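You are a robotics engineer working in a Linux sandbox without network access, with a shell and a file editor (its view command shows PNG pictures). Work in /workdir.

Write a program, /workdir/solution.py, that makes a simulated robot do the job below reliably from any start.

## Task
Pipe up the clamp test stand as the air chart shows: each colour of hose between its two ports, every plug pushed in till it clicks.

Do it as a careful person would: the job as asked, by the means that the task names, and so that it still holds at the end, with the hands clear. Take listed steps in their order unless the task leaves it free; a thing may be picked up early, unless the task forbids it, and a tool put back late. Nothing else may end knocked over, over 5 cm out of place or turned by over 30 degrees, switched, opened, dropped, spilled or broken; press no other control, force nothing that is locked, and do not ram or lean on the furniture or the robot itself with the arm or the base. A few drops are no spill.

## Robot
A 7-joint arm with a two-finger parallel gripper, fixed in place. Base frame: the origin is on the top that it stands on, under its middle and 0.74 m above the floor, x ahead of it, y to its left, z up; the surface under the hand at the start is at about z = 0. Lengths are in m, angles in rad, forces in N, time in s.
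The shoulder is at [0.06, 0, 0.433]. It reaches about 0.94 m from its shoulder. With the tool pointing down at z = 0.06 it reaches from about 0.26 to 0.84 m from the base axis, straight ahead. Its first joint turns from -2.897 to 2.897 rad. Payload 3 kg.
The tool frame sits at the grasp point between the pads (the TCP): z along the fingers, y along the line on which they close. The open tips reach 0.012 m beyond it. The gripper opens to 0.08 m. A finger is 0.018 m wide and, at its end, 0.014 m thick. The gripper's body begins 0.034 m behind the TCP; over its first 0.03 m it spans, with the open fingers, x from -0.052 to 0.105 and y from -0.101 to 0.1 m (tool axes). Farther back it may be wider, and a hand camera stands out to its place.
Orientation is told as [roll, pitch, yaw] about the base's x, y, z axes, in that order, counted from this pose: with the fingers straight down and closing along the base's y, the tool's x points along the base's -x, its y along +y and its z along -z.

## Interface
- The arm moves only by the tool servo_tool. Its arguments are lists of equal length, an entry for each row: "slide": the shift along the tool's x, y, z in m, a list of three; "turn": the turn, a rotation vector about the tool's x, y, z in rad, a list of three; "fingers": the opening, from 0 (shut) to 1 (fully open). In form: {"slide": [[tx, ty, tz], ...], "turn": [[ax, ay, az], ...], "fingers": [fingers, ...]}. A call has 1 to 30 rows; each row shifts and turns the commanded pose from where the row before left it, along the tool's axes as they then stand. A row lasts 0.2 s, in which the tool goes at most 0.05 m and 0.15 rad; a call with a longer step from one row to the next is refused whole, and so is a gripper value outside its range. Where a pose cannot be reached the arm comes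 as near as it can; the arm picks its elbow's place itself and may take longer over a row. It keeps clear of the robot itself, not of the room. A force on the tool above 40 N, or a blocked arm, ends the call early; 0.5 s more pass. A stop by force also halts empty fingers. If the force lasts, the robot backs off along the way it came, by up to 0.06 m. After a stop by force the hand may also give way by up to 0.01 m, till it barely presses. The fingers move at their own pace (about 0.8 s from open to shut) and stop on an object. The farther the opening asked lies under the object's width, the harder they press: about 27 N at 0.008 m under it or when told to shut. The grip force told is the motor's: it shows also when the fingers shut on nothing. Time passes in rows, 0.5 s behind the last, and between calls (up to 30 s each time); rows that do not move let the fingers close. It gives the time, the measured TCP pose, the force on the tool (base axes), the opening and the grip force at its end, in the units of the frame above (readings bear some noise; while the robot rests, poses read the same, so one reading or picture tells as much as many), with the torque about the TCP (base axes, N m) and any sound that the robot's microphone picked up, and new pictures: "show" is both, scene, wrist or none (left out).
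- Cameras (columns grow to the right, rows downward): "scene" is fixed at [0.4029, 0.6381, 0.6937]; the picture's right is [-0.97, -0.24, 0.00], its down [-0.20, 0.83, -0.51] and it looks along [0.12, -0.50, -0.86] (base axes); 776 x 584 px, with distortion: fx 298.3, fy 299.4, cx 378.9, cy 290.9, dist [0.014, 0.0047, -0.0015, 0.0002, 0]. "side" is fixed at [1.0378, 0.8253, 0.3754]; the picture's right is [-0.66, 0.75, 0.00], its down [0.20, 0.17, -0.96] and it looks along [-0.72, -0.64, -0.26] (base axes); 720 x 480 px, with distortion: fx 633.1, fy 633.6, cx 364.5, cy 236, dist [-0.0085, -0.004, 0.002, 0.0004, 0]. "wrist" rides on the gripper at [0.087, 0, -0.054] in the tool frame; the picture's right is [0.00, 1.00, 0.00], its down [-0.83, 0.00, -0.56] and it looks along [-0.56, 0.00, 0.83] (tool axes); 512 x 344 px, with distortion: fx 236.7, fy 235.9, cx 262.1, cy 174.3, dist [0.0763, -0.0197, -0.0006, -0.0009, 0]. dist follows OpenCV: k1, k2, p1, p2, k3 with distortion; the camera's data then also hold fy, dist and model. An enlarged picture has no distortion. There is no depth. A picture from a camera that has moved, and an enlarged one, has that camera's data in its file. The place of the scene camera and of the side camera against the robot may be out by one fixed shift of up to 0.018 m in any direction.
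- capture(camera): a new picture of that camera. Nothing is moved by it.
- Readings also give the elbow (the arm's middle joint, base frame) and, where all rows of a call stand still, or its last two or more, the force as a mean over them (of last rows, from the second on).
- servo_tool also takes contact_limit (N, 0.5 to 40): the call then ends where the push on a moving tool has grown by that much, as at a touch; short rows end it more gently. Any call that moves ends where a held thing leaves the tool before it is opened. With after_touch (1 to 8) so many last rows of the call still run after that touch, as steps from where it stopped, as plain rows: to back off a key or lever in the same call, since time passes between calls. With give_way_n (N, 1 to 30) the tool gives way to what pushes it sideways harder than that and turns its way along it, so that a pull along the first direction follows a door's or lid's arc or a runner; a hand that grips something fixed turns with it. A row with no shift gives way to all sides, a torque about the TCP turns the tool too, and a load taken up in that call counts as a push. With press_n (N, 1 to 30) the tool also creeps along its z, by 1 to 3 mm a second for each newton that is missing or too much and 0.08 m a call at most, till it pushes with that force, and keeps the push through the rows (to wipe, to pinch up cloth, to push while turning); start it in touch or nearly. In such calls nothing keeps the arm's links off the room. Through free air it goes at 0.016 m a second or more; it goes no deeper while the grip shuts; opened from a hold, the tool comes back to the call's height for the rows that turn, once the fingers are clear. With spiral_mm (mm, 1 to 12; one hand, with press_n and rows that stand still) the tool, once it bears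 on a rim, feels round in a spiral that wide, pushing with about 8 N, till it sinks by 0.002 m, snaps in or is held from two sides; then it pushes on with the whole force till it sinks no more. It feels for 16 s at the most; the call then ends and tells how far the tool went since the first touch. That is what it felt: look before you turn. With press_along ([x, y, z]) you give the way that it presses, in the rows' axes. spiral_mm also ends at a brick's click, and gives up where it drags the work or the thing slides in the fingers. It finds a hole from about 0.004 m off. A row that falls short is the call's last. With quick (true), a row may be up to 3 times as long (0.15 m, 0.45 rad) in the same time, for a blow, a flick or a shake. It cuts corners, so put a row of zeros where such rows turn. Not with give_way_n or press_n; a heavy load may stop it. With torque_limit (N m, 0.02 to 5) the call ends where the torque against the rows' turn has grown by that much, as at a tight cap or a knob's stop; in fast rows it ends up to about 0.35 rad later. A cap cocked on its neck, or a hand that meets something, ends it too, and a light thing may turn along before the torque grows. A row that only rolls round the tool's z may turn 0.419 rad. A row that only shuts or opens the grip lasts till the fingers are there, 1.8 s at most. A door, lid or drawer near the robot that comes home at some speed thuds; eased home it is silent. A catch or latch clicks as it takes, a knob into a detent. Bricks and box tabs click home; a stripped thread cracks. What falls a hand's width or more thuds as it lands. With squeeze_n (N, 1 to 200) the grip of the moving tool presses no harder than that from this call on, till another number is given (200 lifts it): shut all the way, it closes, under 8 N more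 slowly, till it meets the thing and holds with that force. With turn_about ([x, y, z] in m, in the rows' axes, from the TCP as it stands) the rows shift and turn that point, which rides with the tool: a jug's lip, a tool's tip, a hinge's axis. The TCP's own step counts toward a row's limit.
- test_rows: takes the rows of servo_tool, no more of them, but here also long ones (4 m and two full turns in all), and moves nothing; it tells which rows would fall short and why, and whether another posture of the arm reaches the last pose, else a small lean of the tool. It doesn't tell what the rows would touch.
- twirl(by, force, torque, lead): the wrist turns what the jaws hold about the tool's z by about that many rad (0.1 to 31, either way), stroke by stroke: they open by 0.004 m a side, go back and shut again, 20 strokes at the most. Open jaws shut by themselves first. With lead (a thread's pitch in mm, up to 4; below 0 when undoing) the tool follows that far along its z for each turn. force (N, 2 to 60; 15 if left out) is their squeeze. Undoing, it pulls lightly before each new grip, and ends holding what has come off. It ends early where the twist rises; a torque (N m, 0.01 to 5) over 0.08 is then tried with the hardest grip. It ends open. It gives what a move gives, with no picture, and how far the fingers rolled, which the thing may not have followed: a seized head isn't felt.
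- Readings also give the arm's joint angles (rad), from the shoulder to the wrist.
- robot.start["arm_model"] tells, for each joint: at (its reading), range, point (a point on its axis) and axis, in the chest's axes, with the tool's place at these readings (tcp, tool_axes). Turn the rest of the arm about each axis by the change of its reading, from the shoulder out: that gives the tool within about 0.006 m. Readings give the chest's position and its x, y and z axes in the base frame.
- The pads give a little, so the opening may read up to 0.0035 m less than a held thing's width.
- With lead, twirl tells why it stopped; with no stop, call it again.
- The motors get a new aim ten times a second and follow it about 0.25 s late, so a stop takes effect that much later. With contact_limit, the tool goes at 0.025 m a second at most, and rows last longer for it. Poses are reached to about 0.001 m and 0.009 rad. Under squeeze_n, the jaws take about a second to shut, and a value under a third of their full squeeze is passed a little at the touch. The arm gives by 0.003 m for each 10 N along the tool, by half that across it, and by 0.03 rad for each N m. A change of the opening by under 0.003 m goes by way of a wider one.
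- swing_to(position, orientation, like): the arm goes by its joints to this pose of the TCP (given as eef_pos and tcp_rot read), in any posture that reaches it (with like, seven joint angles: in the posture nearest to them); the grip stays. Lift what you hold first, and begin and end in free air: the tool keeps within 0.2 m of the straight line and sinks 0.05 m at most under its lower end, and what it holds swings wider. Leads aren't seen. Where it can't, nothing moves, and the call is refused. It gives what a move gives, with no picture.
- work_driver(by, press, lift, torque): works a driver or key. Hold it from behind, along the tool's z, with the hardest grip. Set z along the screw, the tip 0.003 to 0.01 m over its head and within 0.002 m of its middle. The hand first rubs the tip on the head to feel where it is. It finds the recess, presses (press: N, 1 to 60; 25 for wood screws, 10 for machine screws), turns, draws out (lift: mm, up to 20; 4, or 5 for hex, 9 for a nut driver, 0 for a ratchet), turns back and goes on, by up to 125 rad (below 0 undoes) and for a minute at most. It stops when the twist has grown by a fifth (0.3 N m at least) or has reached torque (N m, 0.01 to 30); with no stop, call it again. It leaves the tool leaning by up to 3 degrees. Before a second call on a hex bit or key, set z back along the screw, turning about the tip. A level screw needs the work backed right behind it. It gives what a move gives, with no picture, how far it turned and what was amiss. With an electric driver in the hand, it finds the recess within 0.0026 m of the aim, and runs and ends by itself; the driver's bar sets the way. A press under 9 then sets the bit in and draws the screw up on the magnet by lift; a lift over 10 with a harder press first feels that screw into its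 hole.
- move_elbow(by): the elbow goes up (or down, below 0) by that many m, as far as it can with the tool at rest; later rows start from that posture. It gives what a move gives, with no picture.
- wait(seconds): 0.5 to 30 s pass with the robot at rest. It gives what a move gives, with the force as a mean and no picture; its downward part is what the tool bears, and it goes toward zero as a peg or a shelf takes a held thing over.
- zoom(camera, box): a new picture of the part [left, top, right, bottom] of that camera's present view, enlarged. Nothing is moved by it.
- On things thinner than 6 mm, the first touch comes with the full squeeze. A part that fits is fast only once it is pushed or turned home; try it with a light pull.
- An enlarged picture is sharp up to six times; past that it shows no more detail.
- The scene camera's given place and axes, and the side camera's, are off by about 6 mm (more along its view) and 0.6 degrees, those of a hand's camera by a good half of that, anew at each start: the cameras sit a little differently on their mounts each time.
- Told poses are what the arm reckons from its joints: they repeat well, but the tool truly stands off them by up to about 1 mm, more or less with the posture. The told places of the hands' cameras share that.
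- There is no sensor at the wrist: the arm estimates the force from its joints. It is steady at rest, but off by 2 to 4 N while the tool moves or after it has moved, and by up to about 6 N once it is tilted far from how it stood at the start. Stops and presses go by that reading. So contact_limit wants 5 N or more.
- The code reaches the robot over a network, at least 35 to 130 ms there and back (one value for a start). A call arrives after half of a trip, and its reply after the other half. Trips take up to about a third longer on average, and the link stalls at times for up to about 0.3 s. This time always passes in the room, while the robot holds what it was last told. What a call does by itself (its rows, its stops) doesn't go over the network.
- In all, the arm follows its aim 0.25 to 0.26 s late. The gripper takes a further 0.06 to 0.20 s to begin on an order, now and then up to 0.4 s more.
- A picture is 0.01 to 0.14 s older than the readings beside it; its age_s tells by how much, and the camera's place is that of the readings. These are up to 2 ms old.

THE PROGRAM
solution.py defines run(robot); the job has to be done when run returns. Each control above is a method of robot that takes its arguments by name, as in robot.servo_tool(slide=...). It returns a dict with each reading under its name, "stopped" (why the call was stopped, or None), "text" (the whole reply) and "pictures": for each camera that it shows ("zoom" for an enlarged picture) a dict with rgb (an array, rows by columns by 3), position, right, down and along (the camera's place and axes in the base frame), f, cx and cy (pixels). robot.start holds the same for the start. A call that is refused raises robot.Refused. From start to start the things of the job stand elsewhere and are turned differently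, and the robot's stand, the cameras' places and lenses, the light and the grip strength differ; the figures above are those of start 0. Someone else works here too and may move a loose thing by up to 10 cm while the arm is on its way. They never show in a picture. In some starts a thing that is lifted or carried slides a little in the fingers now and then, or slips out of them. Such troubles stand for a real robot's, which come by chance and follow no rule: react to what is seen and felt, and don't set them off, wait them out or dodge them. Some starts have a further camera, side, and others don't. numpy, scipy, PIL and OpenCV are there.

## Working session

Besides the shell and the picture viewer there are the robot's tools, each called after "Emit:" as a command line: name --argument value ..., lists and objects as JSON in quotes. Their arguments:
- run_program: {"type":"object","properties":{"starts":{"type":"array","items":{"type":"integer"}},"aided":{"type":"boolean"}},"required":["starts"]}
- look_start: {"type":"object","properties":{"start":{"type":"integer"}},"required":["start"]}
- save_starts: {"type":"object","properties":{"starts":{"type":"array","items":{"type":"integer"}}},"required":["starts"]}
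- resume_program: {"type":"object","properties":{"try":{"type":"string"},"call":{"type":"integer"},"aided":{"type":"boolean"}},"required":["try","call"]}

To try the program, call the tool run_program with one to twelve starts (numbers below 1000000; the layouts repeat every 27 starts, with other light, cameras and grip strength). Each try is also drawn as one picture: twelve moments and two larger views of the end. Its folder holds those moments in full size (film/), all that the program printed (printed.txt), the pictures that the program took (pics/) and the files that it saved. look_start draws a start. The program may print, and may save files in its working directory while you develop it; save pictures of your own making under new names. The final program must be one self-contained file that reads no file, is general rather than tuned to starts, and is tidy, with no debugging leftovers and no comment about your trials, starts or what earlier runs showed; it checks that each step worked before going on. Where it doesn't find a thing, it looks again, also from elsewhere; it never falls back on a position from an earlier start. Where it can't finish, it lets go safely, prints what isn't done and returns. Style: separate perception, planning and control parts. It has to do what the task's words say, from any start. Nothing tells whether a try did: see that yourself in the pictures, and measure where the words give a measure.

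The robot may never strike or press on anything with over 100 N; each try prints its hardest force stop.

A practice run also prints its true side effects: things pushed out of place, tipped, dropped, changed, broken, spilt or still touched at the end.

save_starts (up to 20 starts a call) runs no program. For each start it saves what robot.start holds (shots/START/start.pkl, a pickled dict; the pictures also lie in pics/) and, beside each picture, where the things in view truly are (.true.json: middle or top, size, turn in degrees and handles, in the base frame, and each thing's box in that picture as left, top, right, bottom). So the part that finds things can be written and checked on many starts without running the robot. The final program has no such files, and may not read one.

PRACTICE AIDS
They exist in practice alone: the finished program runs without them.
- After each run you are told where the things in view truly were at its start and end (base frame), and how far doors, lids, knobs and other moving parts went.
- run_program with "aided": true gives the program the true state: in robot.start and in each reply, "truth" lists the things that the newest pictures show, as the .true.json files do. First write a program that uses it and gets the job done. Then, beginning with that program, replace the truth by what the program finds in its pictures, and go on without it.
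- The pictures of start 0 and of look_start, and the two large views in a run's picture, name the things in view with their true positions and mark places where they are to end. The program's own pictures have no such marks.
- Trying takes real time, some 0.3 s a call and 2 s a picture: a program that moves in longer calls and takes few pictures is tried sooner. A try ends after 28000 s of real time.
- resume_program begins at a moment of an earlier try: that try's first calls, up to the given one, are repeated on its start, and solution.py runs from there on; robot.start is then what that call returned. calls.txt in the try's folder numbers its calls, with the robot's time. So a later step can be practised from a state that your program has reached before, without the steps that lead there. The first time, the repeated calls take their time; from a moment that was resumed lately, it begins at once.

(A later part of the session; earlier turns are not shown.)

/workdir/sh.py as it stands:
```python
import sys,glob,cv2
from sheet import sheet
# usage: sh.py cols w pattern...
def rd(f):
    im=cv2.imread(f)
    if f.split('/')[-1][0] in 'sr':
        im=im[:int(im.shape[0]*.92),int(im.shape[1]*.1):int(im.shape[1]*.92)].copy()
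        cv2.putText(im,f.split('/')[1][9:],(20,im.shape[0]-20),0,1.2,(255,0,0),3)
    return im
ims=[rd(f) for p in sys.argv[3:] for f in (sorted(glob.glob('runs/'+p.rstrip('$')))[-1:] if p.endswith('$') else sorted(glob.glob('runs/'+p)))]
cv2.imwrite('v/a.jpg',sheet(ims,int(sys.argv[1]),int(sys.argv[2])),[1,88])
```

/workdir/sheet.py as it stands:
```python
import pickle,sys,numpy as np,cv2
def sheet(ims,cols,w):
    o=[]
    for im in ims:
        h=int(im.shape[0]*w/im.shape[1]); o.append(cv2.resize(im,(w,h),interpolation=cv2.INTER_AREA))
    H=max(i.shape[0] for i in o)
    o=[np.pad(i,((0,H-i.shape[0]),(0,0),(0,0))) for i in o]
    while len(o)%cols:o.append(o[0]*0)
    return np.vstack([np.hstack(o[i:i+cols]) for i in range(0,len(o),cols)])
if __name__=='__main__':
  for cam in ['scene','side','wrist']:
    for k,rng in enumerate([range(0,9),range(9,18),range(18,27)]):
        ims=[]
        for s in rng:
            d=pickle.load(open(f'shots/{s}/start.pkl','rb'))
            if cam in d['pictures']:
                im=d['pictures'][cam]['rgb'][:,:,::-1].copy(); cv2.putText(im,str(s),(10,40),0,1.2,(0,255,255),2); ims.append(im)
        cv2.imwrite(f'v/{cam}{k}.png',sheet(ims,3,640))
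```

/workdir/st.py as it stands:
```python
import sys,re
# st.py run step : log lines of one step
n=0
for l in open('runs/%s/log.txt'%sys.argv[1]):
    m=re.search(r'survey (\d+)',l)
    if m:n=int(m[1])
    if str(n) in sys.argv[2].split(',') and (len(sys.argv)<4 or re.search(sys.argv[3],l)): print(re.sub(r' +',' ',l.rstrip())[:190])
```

```bash
cd /workdir && python st.py 021_start15 4,5 'fit|sight|enter|!!' | cut -c1-170; echo; python st.py 021_start16 1,2 'fit|sight|enter|!!' | cut -c1-170
```

```text
 255.3 c228 fit 13 plug_edges q0.66 Part([0.1851 0.205 0.0064] [-1. -0.006 0.023]) moved [ 1.3348 -0.0986 -0.6338] tool [-30.4 1.3 39.6] ang 46.3 11.6
 263.0 c233 fit 14 plug_edges q0.74 Part([0.1852 0.205 0.0761] [-1. -0.007 0.024]) moved [ 0.0694 -0.0019 -0.2495] tool [-3.1 -0. 14.3] ang 45.1 -0.1
 263.0 c233 fit 15 plug_edges q0.81 Part([0.1853 0.2049 0.0756] [-1. -0.007 0.016]) moved [ 0.2081 -0.0133 -0.779 ] tool [-3.5 -0. 14.5] ang 44.6 -0.1
 295.6 c248 fit 16 plug_edges q0.75 Part([0.6243 0.0412 0.1036] [-0. -0.006 -1. ]) moved [ 0.2117 0.0924 -0.3565] tool [-3.1 0. 14.6] ang 44.4 0.3
 295.6 c248 fit 17 plug_edges q0.78 Part([0.6249 0.0415 0.1034] [ 0.01 -0.002 -1. ]) moved [ 0.8735 0.4295 -0.5746] tool [-2.4 0. 14.3] ang 45.0 0.4
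 295.6 c248 fit 18 port_edges q0.50 Part([0.624 0.041 0.0712] [0. 0. 1.]) moved [-0.0826 -0.1565 0.6534] tool [19.4 0.1 38. ] ang -135.4 -0.0
 295.6 c248 < sight clamp CLOSE 388.000 -> Pose([0.635 0.0468 0.0889] h388 l-44.4)
 299.1 c250 < enter . -> False
 301.3 c253 fit 19 plug_edges q0.57 Part([0.6238 0.0415 0.1046] [-0.004 0.004 -1. ]) moved [-0.1674 0.5952 -0.0514] tool [-3. -0.6 14.6] ang 44.4 -0.3
 301.3 c253 fit 20 plug_edges q0.73 Part([0.6238 0.0416 0.1046] [-0.062 -0.026 -0.998]) moved [-0.1409 0.6615 -0.0592] tool [-2.9 -0.6 14.5] ang 40.6 -0.3
 301.3 c253 fit 21 port_edges q0.54 Part([0.6239 0.0407 0.0712] [-0. 0. 1.]) moved [-0.1461 -0.4087 0.6987] tool [20.2 0.2 38.6] ang -135.6 -0.0
 301.3 c253 < sight clamp CLOSE 388.000 -> Pose([0.6345 0.0456 0.0898] h388 l-40.6)
 305.1 c255 < enter . -> False
 307.1 c258 fit 22 plug_edges q0.69 Part([0.6258 0.0408 0.1041] [-0.005 0.011 -1. ]) moved [ 0.3692 -0.6928 -0.6031] tool [-2.6 0.1 15. ] ang 40.6 -0.7
 307.1 c258 fit 23 plug_edges q0.73 Part([0.6252 0.0405 0.1042] [-0.016 0.006 -1. ]) moved [-0.189 -0.9907 -0.4581] tool [-3.1 0.1 15.3] ang 39.9 -0.7
 307.1 c258 fit 24 port_edges q0.59 Part([0.6238 0.0406 0.0709] [-0. -0. 1.]) moved [-0.2826 -0.485 0.433 ] tool [17.6 -0.6 41.4] ang -139.4 0.0
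 307.1 c258 < sight clamp CLOSE 388.000 -> Pose([0.634 0.0462 0.0902] h388 l-40.6)
 310.9 c260 < enter . -> False
 313.1 c263 fit 25 plug_edges q0.54 Part([0.6216 0.041 0.1046] [-0.007 0.008 -1. ]) moved [-0.6965 1.1893 0.1443] tool [-2.7 -1.2 14.9] ang 40.5 -0.6
 313.1 c263 fit 26 plug_edges q0.73 Part([0.6206 0.0405 0.105 ] [-0.071 -0.022 -0.997]) moved [-1.6715 0.7181 0.6006] tool [-3.8 -1.3 15.3] ang 36.4 -0.8
 313.1 c263 fit 27 port_edges q0.56 Part([0.6238 0.0407 0.0712] [-0. -0. 1.]) moved [-0.2654 -0.3608 0.6516] tool [20.4 0. 39.1] ang -139.4 0.0
 313.1 c263 < sight clamp CLOSE 388.000 -> Pose([0.6351 0.0453 0.0907] h388 l-36.4)
 316.7 c265 < enter . -> False
 318.9 c268 fit 28 plug_edges q0.74 Part([0.6269 0.0415 0.1049] [-0.009 0.011 -1. ]) moved [ 0.2433 -0.8071 0.2704] tool [-4.1 -0.5 15.2] ang 36.2 -0.8
 318.9 c268 fit 29 plug_edges q0.77 Part([0.6268 0.0414 0.105 ] [-0.019 0.006 -1. ]) moved [ 0.0794 -0.8877 0.3193] tool [-4.3 -0.5 15.2] ang 35.6 -0.8
 318.9 c268 fit 30 port_edges q0.61 Part([0.6235 0.0407 0.0709] [-0. -0. 1.]) moved [-0.5663 -0.369 0.4431] tool [13.3 -1.4 44.5] ang -143.6 0.0
 318.9 c268 < sight clamp CLOSE 388.000 -> Pose([0.6345 0.0461 0.0902] h388 l-36.2)
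 322.8 c270 < enter . -> False
 324.0 c271 !! plug_in the plug did not go into clamp CLOSE
 379.8 c310 fit 31 plug_edges q0.71 Part([0.3409 0.3378 0.0071] [-0.893 0.45 0.015]) moved [ 1.3614 -0.0796 0.1016] tool [-29.8 0.5 39.3] ang 45.9 -0.2
 388.8 c315 fit 32 plug_edges q0.80 Part([0.3411 0.3383 0.0768] [-0.893 0.449 0.017]) moved [ 0.1397 0.48 -0.2563] tool [-0.8 0.5 12.3] ang 45.1 -0.1
 388.8 c315 fit 33 plug_edges q0.83 Part([0.3412 0.3383 0.0765] [-0.894 0.449 0.017]) moved [ 0.2139 0.452 -0.5746] tool [-1.1 0.5 12.4] ang 45.1 -0.1
 425.1 c329 fit 34 plug_edges q0.60 Part([0.6238 0.0417 0.1049] [-0.002 -0.004 -1. ]) moved [-0.2495 0.6177 0.8845] tool [-1.7 -0.2 11.8] ang 44.9 0.2
 425.1 c329 fit 35 plug_edges q0.64 Part([0.6252 0.0425 0.1045] [ 0.022 0.005 -1. ]) moved [1.1569 1.3545 0.4725] tool [-0.3 -0.2 10.9] ang 46.4 0.3
 425.1 c329 fit 36 port_edges q0.37 Part([0.6249 0.0395 0.0713] [-0. -0. 1.]) moved [ 0.8199 -1.6281 0.8027] tool [22. 2.3 35.5] ang -134.9 -0.0
 425.1 c329 < sight clamp CLOSE 388.000 -> Pose([0.6333 0.0438 0.0879] h388 l-44.9)
 429.3 c331 < enter . -> False
 431.7 c334 fit 37 plug_edges q0.68 Part([0.6251 0.0401 0.1037] [-0.007 0.005 -1. ]) moved [ 0.1823 0.6285 -1.1417] tool [-0.6 -0.6 12.2] ang 44.7 -0.4
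 431.7 c334 fit 38 plug_edges q0.80 Part([0.6253 0.0403 0.1036] [-0.023 -0.004 -1. ]) moved [ 0.4642 0.7879 -1.169 ] tool [-0.3 -0.6 12. ] ang 43.6 -0.4
 431.7 c334 fit 39 port_edges q0.58 Part([0.6241 0.041 0.0713] [-0. 0. 1.]) moved [ 0.018 -0.0813 0.7577] tool [22. -1.9 35.5] ang -135.1 -0.0
 431.7 c334 < sight clamp CLOSE 388.000 -> Pose([0.6319 0.0445 0.0893] h388 l-43.6)
 435.9 c336 < enter . -> False
 438.5 c339 fit 40 plug_edges q0.62 Part([0.6256 0.0415 0.1052] [ 0.002 0.001 -1. ]) moved [-0.007 -0.3018 0.4101] tool [-0.7 -0.4 11.8] ang 43.8 0.0
 438.5 c339 fit 41 plug_edges q0.64 Part([0.6258 0.0416 0.1051] [ 0.012 0.004 -1. ]) moved [ 0.1924 -0.2047 0.3595] tool [-0.5 -0.4 11.7] ang 44.3 0.1
 438.5 c339 fit 42 port_edges q0.60 Part([0.6237 0.0407 0.0711] [-0. -0. 1.]) moved [-0.3978 -0.3627 0.618 ] tool [21.3 -0.6 37.9] ang -136.4 -0.0
 438.5 c339 < sight clamp CLOSE 388.000 -> Pose([0.6315 0.0445 0.0887] h388 l-43.8)
 443.0 c341 < enter . -> True

 56.3 c75 fit 1 plug_edges q0.59 Part([0.3849 0.2867 0.0071] [-0.996 -0.08 0.03 ]) moved [-0.1252 0.2212 0.0536] tool [-28.9 0.2 40.3] ang 46.7 -1.6
 64.3 c80 fit 2 plug_edges q0.60 Part([0.3847 0.2871 0.0768] [-0.996 -0.078 0.032]) moved [-0.2375 0.3693 -0.243 ] tool [-0.7 0.4 12.3] ang 45.2 0.1
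 64.3 c80 fit 3 plug_edges q0.75 Part([0.3848 0.2871 0.0761] [-0.996 -0.078 0.032]) moved [-0.1216 0.3942 -0.9363] tool [-1.3 0.4 12.7] ang 45.1 0.1
 98.7 c95 fit 4 plug_edges q0.32 Part([0.7112 0.0403 0.1029] [-0.006 -0.014 -1. ]) moved [-0.726 -0.5901 -1.1222] tool [-0.3 -0.5 13.3] ang 45.1 -0.9
 98.7 c95 fit 5 plug_edges q0.54 Part([0.7096 0.0411 0.1028] [ 0.014 -0.023 -1. ]) moved [-2.2896 0.1625 -1.2235] tool [ 1. -0.5 12.1] ang 43.8 -0.8
 98.7 c95 fit 6 port_edges q0.59 Part([0.7116 0.041 0.0705] [-0. -0. 1.]) moved [-0.2983 0.1326 0.0362] tool [22.6 0.4 36.1] ang -134.9 -0.0
 98.7 c95 < sight clamp OPEN 152.000 -> Pose([0.7051 0.0451 0.0895] h152 l-43.8)
 102.1 c97 < enter . -> False
 104.1 c100 fit 7 plug_edges q0.51 Part([0.7115 0.0413 0.1037] [-0.007 -0.012 -1. ]) moved [-0.0313 0.2159 -0.351 ] tool [ 1.4 -0.4 12.3] ang 43.8 -0.8
 104.1 c100 fit 8 plug_edges q0.56 Part([0.7113 0.0414 0.1037] [-0.01 -0.011 -1. ]) moved [-0.236 0.3303 -0.3761] tool [ 1.5 -0.3 12.1] ang 44.0 -0.8
 104.1 c100 fit 9 port_edges q0.55 Part([0.7115 0.0413 0.0706] [-0. -0. 1.]) moved [-0.3509 0.4114 0.1253] tool [24.3 -0.3 36.1] ang -136.2 -0.0
 104.1 c100 < sight clamp OPEN 152.000 -> Pose([0.7051 0.0452 0.0899] h152 l-43.8)
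 107.4 c102 < enter . -> True
 116.7 c110 fit 10 plug_edges q0.42 Part([0.7105 0.0428 0.1046] [-0.005 -0.01 -1. ]) moved [0.4914 0.6762 0.4417] tool [ 1. 0.5 12. ] ang 43.8 -0.6
 116.7 c110 fit 11 plug_edges q0.55 Part([0.7119 0.0421 0.1063] [ 0.058 -0.038 -0.998]) moved [1.9126 0.0221 2.1786] tool [-1.4 0.6 11.9] ang 39.9 -0.3
 116.7 c110 fit 12 port_edges q0.59 Part([0.7115 0.0411 0.0708] [ 0. -0. 1.]) moved [-0.3772 0.2397 0.3168] tool [23.2 -0.5 37.5] ang -136.2 -0.0
 116.7 c110 < sight clamp OPEN 152.000 -> Pose([0.7036 0.0447 0.0885] h152 l-39.9)
 120.2 c112 < enter . -> False
 122.6 c115 fit 13 plug_edges q0.49 Part([0.7124 0.0402 0.1029] [-0.004 -0.008 -1. ]) moved [-0.5751 -0.1473 -1.4653] tool [-0.1 0.2 12.7] ang 39.9 -0.5
 122.6 c115 fit 14 plug_edges q0.60 Part([0.7133 0.0398 0.1027] [-0.012 -0.005 -1. ]) moved [ 0.2867 -0.5846 -1.6181] tool [-0.7 0.2 13.4] ang 40.4 -0.5
 122.6 c115 fit 15 port_edges q0.57 Part([0.7116 0.0412 0.0705] [ 0. -0. 1.]) moved [-0.3025 0.3155 -0.0119] tool [21.6 0.7 36.7] ang -140.1 -0.0
 122.6 c115 < sight clamp OPEN 152.000 -> Pose([0.7033 0.0454 0.0898] h152 l-40.4)
 126.4 c117 < enter . -> False
 128.6 c120 fit 16 plug_edges q0.50 Part([0.7086 0.0425 0.1043] [-0.003 -0.006 -1. ]) moved [-0.0899 -0.2874 0.3152] tool [-1. -0.1 13.2] ang 40.4 -0.4
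 128.6 c120 fit 17 plug_edges q0.53 Part([0.7083 0.0426 0.1043] [-0.006 -0.004 -1. ]) moved [-0.3213 -0.1681 0.2805] tool [-0.8 -0.1 13.1] ang 40.6 -0.4
 128.6 c120 fit 18 port_edges q0.53 Part([0.7117 0.0412 0.0706] [ 0. -0. 1.]) moved [-0.1282 0.3113 0.1458] tool [18.2 0.3 41.1] ang -139.6 -0.0
 128.6 c120 < sight clamp OPEN 152.000 -> Pose([0.7036 0.0457 0.0896] h152 l-40.4)
 132.1 c122 < enter . -> True
 139.3 c127 !! plug_in the plug did not go into clamp OPEN
 175.6 c166 fit 19 plug_edges q0.63 Part([0.5231 0.3206 0.0069] [-0.983 -0.181 0.033]) moved [-1.1355 -0.063 -0.1272] tool [-28.3 0.1 41.2] ang 46.9 -1.4
 183.3 c171 fit 20 plug_edges q0.71 Part([0.5215 0.3205 0.077 ] [-0.986 -0.165 0.034]) moved [-1.5758 -0.1426 0.1725] tool [ 0.4 0.1 13.2] ang 45.1 0.9
 183.3 c171 fit 21 plug_edges q0.75 Part([0.5216 0.3205 0.0768] [-0.985 -0.166 0.041]) moved [-1.5558 -0.1266 -0.1057] tool [ 0.2 0.2 13.3] ang 45.5 0.9
 218.5 c186 fit 22 plug_edges q0.32 Part([0.7121 0.0415 0.1038] [ 0.011 0.018 -1. ]) moved [ 0.1855 0.6007 -0.237 ] tool [ 0.4 0.8 13.4] ang 45.4 1.2
 218.5 c186 fit 23 plug_edges q0.61 Part([0.7162 0.0394 0.1038] [ 0.012 -0.011 -1. ]) moved [ 4.2917 -1.4747 -0.181 ] tool [-2.9 0.9 16.7] ang 44.6 -0.2
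 218.5 c186 fit 24 port_edges q0.55 Part([0.7117 0.0413 0.0704] [ 0. -0. 1.]) moved [-0.2076 0.4275 -0.0794] tool [24.4 0.4 36.6] ang -134.5 -0.0
 218.5 c186 < sight clamp OPEN 152.000 -> Pose([0.6991 0.047 0.0898] h152 l-44.6)
 222.0 c188 < enter . -> True
 232.2 c197 fit 25 plug_edges q0.55 Part([0.7116 0.0407 0.1051] [-0.008 -0.013 -1. ]) moved [-0.0613 -0.5844 1.1918] tool [-3.8 0.3 16. ] ang 44.6 -0.9
 232.2 c197 fit 26 plug_edges q0.60 Part([0.7111 0.041 0.1048] [-0.039 0.004 -0.999]) moved [-0.6188 -0.285 0.8942] tool [-3.2 0.3 15.7] ang 46.6 -0.9
 232.2 c197 fit 27 port_edges q0.45 Part([0.7119 0.0412 0.0708] [0. 0. 1.]) moved [0.0308 0.2596 0.2569] tool [20.2 0.8 40.5] ang -135.4 0.0
 232.2 c197 < sight clamp OPEN 152.000 -> Pose([0.6994 0.0474 0.0889] h152 l-44.6)
 235.8 c199 < enter . -> False
 238.1 c202 fit 28 plug_edges q0.59 Part([0.7102 0.0417 0.1042] [-0.007 -0.012 -1. ]) moved [-0.1908 -0.2813 -0.0342] tool [-3.8 -0. 16. ] ang 44.6 -0.8
 238.1 c202 fit 29 plug_edges q0.63 Part([0.7089 0.0424 0.1037] [-0.049 0.009 -0.999]) moved [-1.5061 0.4102 -0.5151] tool [-2.4 -0. 15.3] ang 47.3 -0.9
 238.1 c202 fit 30 port_edges q0.50 Part([0.7116 0.0413 0.0705] [-0. -0. 1.]) moved [-0.2659 0.4071 -0.0493] tool [18.9 0.3 41. ] ang -135.4 -0.0
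 238.1 c202 < sight clamp OPEN 152.000 -> Pose([0.6993 0.0479 0.0886] h152 l-44.6)
 241.6 c204 < enter . -> True
```

```bash
cd /workdir && python st.py 021_start15 4,5 'servo.*h38|sight' | cut -c1-150; echo; python st.py 021_start16 1,2 'servo.*h15|sight' | cut -c1-150;  python sh.py 3 640 021_start15/f01[68].jpg 021_start15/f02[01].jpg 021_start16/f00[58].jpg 021_start20/f029.jpg 021_start20/f03[01].jpg
```

```text
 295.6 c247 servo [0.6353, 0.0468, 0.1119] h388 l-44 F [1.9, 0.1, 0.7] w 0.0147
 295.6 c248 < sight clamp CLOSE 388.000 -> Pose([0.635 0.0468 0.0889] h388 l-44.4)
 297.2 c249 servo [0.6351, 0.0467, 0.1045] h388 l-45 F [2.5, 0.7, 0.9] w 0.0147
 299.1 c250 servo [0.6355, 0.0467, 0.1003] h388 l-45 F [2.0, 0.9, -0.2] w 0.0147 STOP stopped in row 6: the force on the tool changed by as much as wa
 300.6 c251 servo [0.6346, 0.0469, 0.1129] h388 l-45 F [1.5, 1.1, -0.7] w 0.0147
 301.3 c252 servo [0.6346, 0.0469, 0.1128] h388 l-45 F [1.6, 0.9, -0.8] w 0.0147
 301.3 c253 < sight clamp CLOSE 388.000 -> Pose([0.6345 0.0456 0.0898] h388 l-40.6)
 302.9 c254 servo [0.6348, 0.0465, 0.1066] h388 l-41 F [0.8, 0.1, -0.8] w 0.0147
 305.1 c255 servo [0.6362, 0.0474, 0.102] h388 l-41 F [1.7, 1.2, 1.6] w 0.0147 STOP stopped in row 6: the force on the tool changed by as much as was 
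 306.3 c256 servo [0.6352, 0.0459, 0.1141] h388 l-40 F [2.4, 1.6, 0.5] w 0.0147
 307.1 c257 servo [0.6353, 0.0456, 0.1136] h388 l-40 F [2.2, 1.5, 0.6] w 0.0147
 307.1 c258 < sight clamp CLOSE 388.000 -> Pose([0.634 0.0462 0.0902] h388 l-40.6)
 308.9 c259 servo [0.632, 0.0446, 0.1052] h388 l-40 F [2.5, 2.3, 1.0] w 0.0147
 310.9 c260 servo [0.633, 0.0444, 0.1016] h388 l-40 F [2.3, 2.2, 1.8] w 0.0147 STOP stopped in row 6: the force on the tool changed by as much as was 
 312.3 c261 servo [0.6314, 0.0457, 0.1139] h388 l-41 F [1.5, 1.4, 0.8] w 0.0147
 313.1 c262 servo [0.6315, 0.0458, 0.1138] h388 l-41 F [1.5, 1.5, 0.8] w 0.0147
 313.1 c263 < sight clamp CLOSE 388.000 -> Pose([0.6351 0.0453 0.0907] h388 l-36.4)
 314.8 c264 servo [0.6371, 0.0473, 0.1065] h388 l-36 F [0.0, 1.5, 0.7] w 0.0147
 316.7 c265 servo [0.6377, 0.0479, 0.1027] h388 l-36 F [0.7, 2.6, 1.7] w 0.0147 STOP stopped in row 6: the force on the tool changed by as much as was
 318.1 c266 servo [0.637, 0.0462, 0.114] h388 l-36 F [1.5, 1.4, 0.1] w 0.0147
 318.9 c267 servo [0.6373, 0.0463, 0.1146] h388 l-36 F [1.8, 1.3, 0.6] w 0.0147
 318.9 c268 < sight clamp CLOSE 388.000 -> Pose([0.6345 0.0461 0.0902] h388 l-36.2)
 320.8 c269 servo [0.631, 0.0441, 0.1063] h388 l-36 F [2.1, 1.0, 1.0] w 0.0147
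 322.8 c270 servo [0.6323, 0.0444, 0.1026] h388 l-36 F [2.0, 0.9, 1.8] w 0.0147 STOP stopped in row 6: the force on the tool changed by as much as was
 324.0 c271 servo [0.6316, 0.0443, 0.1142] h388 l-36 F [1.6, 0.2, 0.3] w 0.0147
 425.1 c328 servo [0.6327, 0.0459, 0.1128] h388 l-45 F [0.8, 1.2, 1.7] w 0.015
 425.1 c329 < sight clamp CLOSE 388.000 -> Pose([0.6333 0.0438 0.0879] h388 l-44.9)
 427.3 c330 servo [0.6336, 0.0435, 0.1039] h388 l-45 F [1.2, 0.8, 1.5] w 0.015
 429.3 c331 servo [0.6339, 0.0438, 0.101] h388 l-45 F [0.9, 1.7, 1.8] w 0.015 STOP stopped in row 6: the force on the tool changed by as much as was a
 430.7 c332 servo [0.6333, 0.0439, 0.1116] h388 l-45 F [1.7, 1.1, 0.4] w 0.015
 431.7 c333 servo [0.6332, 0.0439, 0.1115] h388 l-45 F [1.4, 1.2, 0.6] w 0.015
 431.7 c334 < sight clamp CLOSE 388.000 -> Pose([0.6319 0.0445 0.0893] h388 l-43.6)
 433.7 c335 servo [0.6332, 0.0459, 0.105] h388 l-44 F [1.1, 0.3, 0.8] w 0.015
 435.9 c336 servo [0.6334, 0.0456, 0.1009] h388 l-44 F [2.0, 0.7, 1.1] w 0.015 STOP stopped in row 6: the force on the tool changed by as much as was 
 437.5 c337 servo [0.6327, 0.0449, 0.1134] h388 l-43 F [2.3, 1.3, 0.9] w 0.015
 438.5 c338 servo [0.6327, 0.0449, 0.1132] h388 l-44 F [2.3, 1.3, 0.7] w 0.015
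 438.5 c339 < sight clamp CLOSE 388.000 -> Pose([0.6315 0.0445 0.0887] h388 l-43.8)
 441.0 c340 servo [0.6295, 0.0434, 0.1047] h388 l-43 F [1.4, 0.7, 1.8] w 0.015
 443.0 c341 servo [0.6302, 0.0437, 0.0971] h388 l-43 F [2.7, 1.4, 4.4] w 0.015
 445.3 c342 servo [0.6305, 0.0439, 0.092] h388 l-44 F [-0.9, 1.9, 13.3] w 0.015
 446.6 c343 servo [0.6308, 0.0439, 0.0883] h388 l-44 F [0.1, 2.1, 10.2] w 0.015 heard: snap
 447.8 c344 servo [0.6308, 0.0439, 0.0883] h388 l-44 F [0.1, 3.0, 13.9] w 0.015
 449.2 c345 servo [0.6307, 0.0439, 0.0883] h388 l-43 F [3.4, 2.8, 0.9] w 0.0147
 450.8 c346 servo [0.6297, 0.043, 0.0881] h388 l-43 F [1.1, 1.1, 0.9] w 0.0217
 452.4 c347 servo [0.648, 0.053, 0.1101] h388 l-43 F [1.4, 0.2, 0.6] w 0.0217
 453.8 c348 servo [0.6783, 0.0686, 0.1459] h388 l-43 F [0.2, 1.2, 0.9] w 0.0217
 456.2 c349 servo [0.6782, 0.0697, 0.3005] h388 l-43 F [0.7, 0.3, -0.1] w 0.0217
 457.9 c350 servo [0.6783, 0.0696, 0.3004] h388 l-43 F [1.0, 0.0, 0.3] w 0.0801

 98.7 c94 servo [0.7028, 0.0453, 0.1124] h152 l-45 F [-0.6, -0.2, 0.1] w 0.0126
 98.7 c95 < sight clamp OPEN 152.000 -> Pose([0.7051 0.0451 0.0895] h152 l-43.8)
 100.3 c96 servo [0.7048, 0.0445, 0.1056] h152 l-44 F [-1.4, -0.7, -0.1] w 0.0126
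 102.1 c97 servo [0.7053, 0.0451, 0.1028] h152 l-44 F [-0.8, 0.1, 0.7] w 0.0126 STOP stopped in row 6: the force on the tool changed by as much as was
 103.3 c98 servo [0.7047, 0.0453, 0.113] h152 l-44 F [-0.7, -0.7, -0.7] w 0.0126
 104.1 c99 servo [0.7048, 0.045, 0.1131] h152 l-44 F [-1.0, -0.8, -0.1] w 0.0126
 104.1 c100 < sight clamp OPEN 152.000 -> Pose([0.7051 0.0452 0.0899] h152 l-43.8)
 105.6 c101 servo [0.7037, 0.0457, 0.1055] h152 l-44 F [-1.1, -1.1, 0.5] w 0.0126
 107.4 c102 servo [0.7033, 0.0462, 0.099] h152 l-44 F [-2.7, -1.1, 5.6] w 0.0126
 109.2 c103 servo [0.7037, 0.0459, 0.0954] h152 l-44 F [-5.1, -1.8, 16.2] w 0.0126
 110.2 c104 servo [0.7041, 0.0457, 0.0949] h152 l-44 F [-6.2, -2.6, 18.9] w 0.0126
 111.2 c105 servo [0.7041, 0.0456, 0.0936] h152 l-45 F [-5.8, -3.1, 21.3] w 0.0126
 112.2 c106 servo [0.704, 0.0454, 0.093] h152 l-45 F [-6.7, -2.7, 23.1] w 0.0126
 114.1 c107 servo [0.7035, 0.0456, 0.093] h152 l-45 F [-2.5, -0.1, 1.6] w 0.0126
 115.9 c108 servo [0.7036, 0.0468, 0.1147] h152 l-44 F [-1.3, -0.9, -0.6] w 0.0126
 116.7 c109 servo [0.7036, 0.0465, 0.1144] h152 l-44 F [-0.9, -0.9, -0.3] w 0.0126
 116.7 c110 < sight clamp OPEN 152.000 -> Pose([0.7036 0.0447 0.0885] h152 l-39.9)
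 118.4 c111 servo [0.7054, 0.044, 0.105] h152 l-40 F [-1.6, 0.7, -0.2] w 0.0126
 120.2 c112 servo [0.706, 0.0445, 0.0983] h152 l-40 F [-3.7, -0.4, 6.9] w 0.0126
 121.8 c113 servo [0.7055, 0.0438, 0.1122] h152 l-40 F [-1.9, -0.1, 0.1] w 0.0126
 122.6 c114 servo [0.7056, 0.0438, 0.112] h152 l-40 F [-2.0, -0.1, 0.0] w 0.0126
 122.6 c115 < sight clamp OPEN 152.000 -> Pose([0.7033 0.0454 0.0898] h152 l-40.4)
 124.3 c116 servo [0.7007, 0.0479, 0.1056] h152 l-40 F [-1.3, -1.3, 0.9] w 0.0126
 126.4 c117 servo [0.7007, 0.0476, 0.1017] h152 l-40 F [-0.8, -1.4, 1.9] w 0.0126 STOP stopped in row 6: the force on the tool changed by as much as w
 127.8 c118 servo [0.7004, 0.0466, 0.1134] h152 l-40 F [-0.4, -1.2, 0.7] w 0.0126
 128.6 c119 servo [0.7005, 0.0467, 0.1133] h152 l-40 F [0.0, -1.4, 0.5] w 0.0126
 128.6 c120 < sight clamp OPEN 152.000 -> Pose([0.7036 0.0457 0.0896] h152 l-40.4)
 130.3 c121 servo [0.7061, 0.0439, 0.1054] h152 l-40 F [-0.9, -0.4, 1.0] w 0.0126
 132.1 c122 servo [0.706, 0.0443, 0.0987] h152 l-40 F [-3.3, -1.0, 6.0] w 0.0126
 133.9 c123 servo [0.7065, 0.044, 0.0951] h152 l-41 F [-4.1, -2.4, 16.4] w 0.0126
 134.9 c124 servo [0.7065, 0.044, 0.0951] h152 l-41 F [-4.4, -2.8, 19.5] w 0.0126
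 135.9 c125 servo [0.7065, 0.044, 0.095] h152 l-41 F [-5.6, -3.1, 23.3] w 0.0126
 137.8 c126 servo [0.7065, 0.0439, 0.095] h152 l-41 F [0.1, -1.6, 1.6] w 0.0126
 139.3 c127 servo [0.7059, 0.0439, 0.1129] h152 l-40 F [-1.1, -0.4, -0.2] w 0.0126
 218.5 c185 servo [0.7041, 0.0451, 0.1136] h152 l-45 F [-2.0, 0.1, -0.2] w 0.0126
 218.5 c186 < sight clamp OPEN 152.000 -> Pose([0.6991 0.047 0.0898] h152 l-44.6)
 220.2 c187 servo [0.6991, 0.0473, 0.106] h152 l-45 F [-1.7, -1.4, 0.5] w 0.0126
 222.0 c188 servo [0.6993, 0.0473, 0.0977] h152 l-45 F [-1.9, -0.4, 5.1] w 0.0126
 223.8 c189 servo [0.6997, 0.0472, 0.0932] h152 l-45 F [-2.8, -1.7, 13.7] w 0.0126
 224.8 c190 servo [0.6998, 0.047, 0.0927] h152 l-45 F [-3.4, -2.2, 16.4] w 0.0126
 225.8 c191 servo [0.7003, 0.0471, 0.092] h152 l-46 F [-2.9, -1.7, 19.7] w 0.0126
 226.8 c192 servo [0.7007, 0.0469, 0.091] h152 l-46 F [-2.5, -2.3, 21.9] w 0.0126
 227.8 c193 servo [0.7005, 0.047, 0.0903] h152 l-46 F [-2.8, -2.3, 23.2] w 0.0126
 229.6 c194 servo [0.7006, 0.047, 0.0904] h152 l-46 F [-2.7, -1.9, 4.2] w 0.0126
 231.4 c195 servo [0.6994, 0.0469, 0.1131] h152 l-45 F [-1.4, -1.0, 0.8] w 0.0126
 232.2 c196 servo [0.6995, 0.047, 0.113] h152 l-45 F [-1.3, -1.2, 0.7] w 0.0126
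 232.2 c197 < sight clamp OPEN 152.000 -> Pose([0.6994 0.0474 0.0889] h152 l-44.6)
 234.0 c198 servo [0.6975, 0.0481, 0.1044] h152 l-45 F [0.2, -0.5, 1.1] w 0.0126
 235.8 c199 servo [0.6979, 0.0484, 0.1008] h152 l-45 F [-1.4, 0.0, 1.5] w 0.0126 STOP stopped in row 6: the force on the tool changed by as much as wa
 237.2 c200 servo [0.6974, 0.0479, 0.1124] h152 l-45 F [-1.4, -0.8, -0.4] w 0.0126
 238.1 c201 servo [0.6975, 0.048, 0.1124] h152 l-45 F [-1.6, -0.9, -0.5] w 0.0126
 238.1 c202 < sight clamp OPEN 152.000 -> Pose([0.6993 0.0479 0.0886] h152 l-44.6)
 239.8 c203 servo [0.7008, 0.0469, 0.1043] h152 l-45 F [-0.5, -1.1, -0.1] w 0.0126
 241.6 c204 servo [0.7009, 0.0468, 0.0967] h152 l-45 F [-1.8, -0.6, 4.4] w 0.0126
 243.4 c205 servo [0.7004, 0.0468, 0.0903] h152 l-45 F [-2.9, -1.1, 10.5] w 0.0126
 244.5 c206 servo [0.7006, 0.0471, 0.088] h152 l-45 F [-3.5, -1.2, 10.5] w 0.0126 heard: snap
 245.5 c207 servo [0.7005, 0.0471, 0.0879] h152 l-45 F [-5.3, -1.8, 14.3] w 0.0126
 246.7 c208 servo [0.7003, 0.0471, 0.0878] h153 l-45 F [-1.9, -1.5, 4.3] w 0.0126
 248.1 c209 servo [0.7003, 0.0471, 0.0866] h153 l-45 F [-0.6, -0.3, 1.7] w 0.0216
 249.5 c210 servo [0.6817, 0.057, 0.108] h153 l-45 F [-0.2, -1.6, 0.7] w 0.0216
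 250.7 c211 servo [0.6502, 0.073, 0.1434] h153 l-45 F [-1.2, -1.0, 0.4] w 0.0216
 252.9 c212 servo [0.6496, 0.0731, 0.2986] h153 l-45 F [-1.2, 0.4, -0.3] w 0.0216
 254.6 c213 servo [0.6496, 0.0734, 0.2989] h153 l-45 F [-1.2, -0.2, -0.3] w 0.08
```

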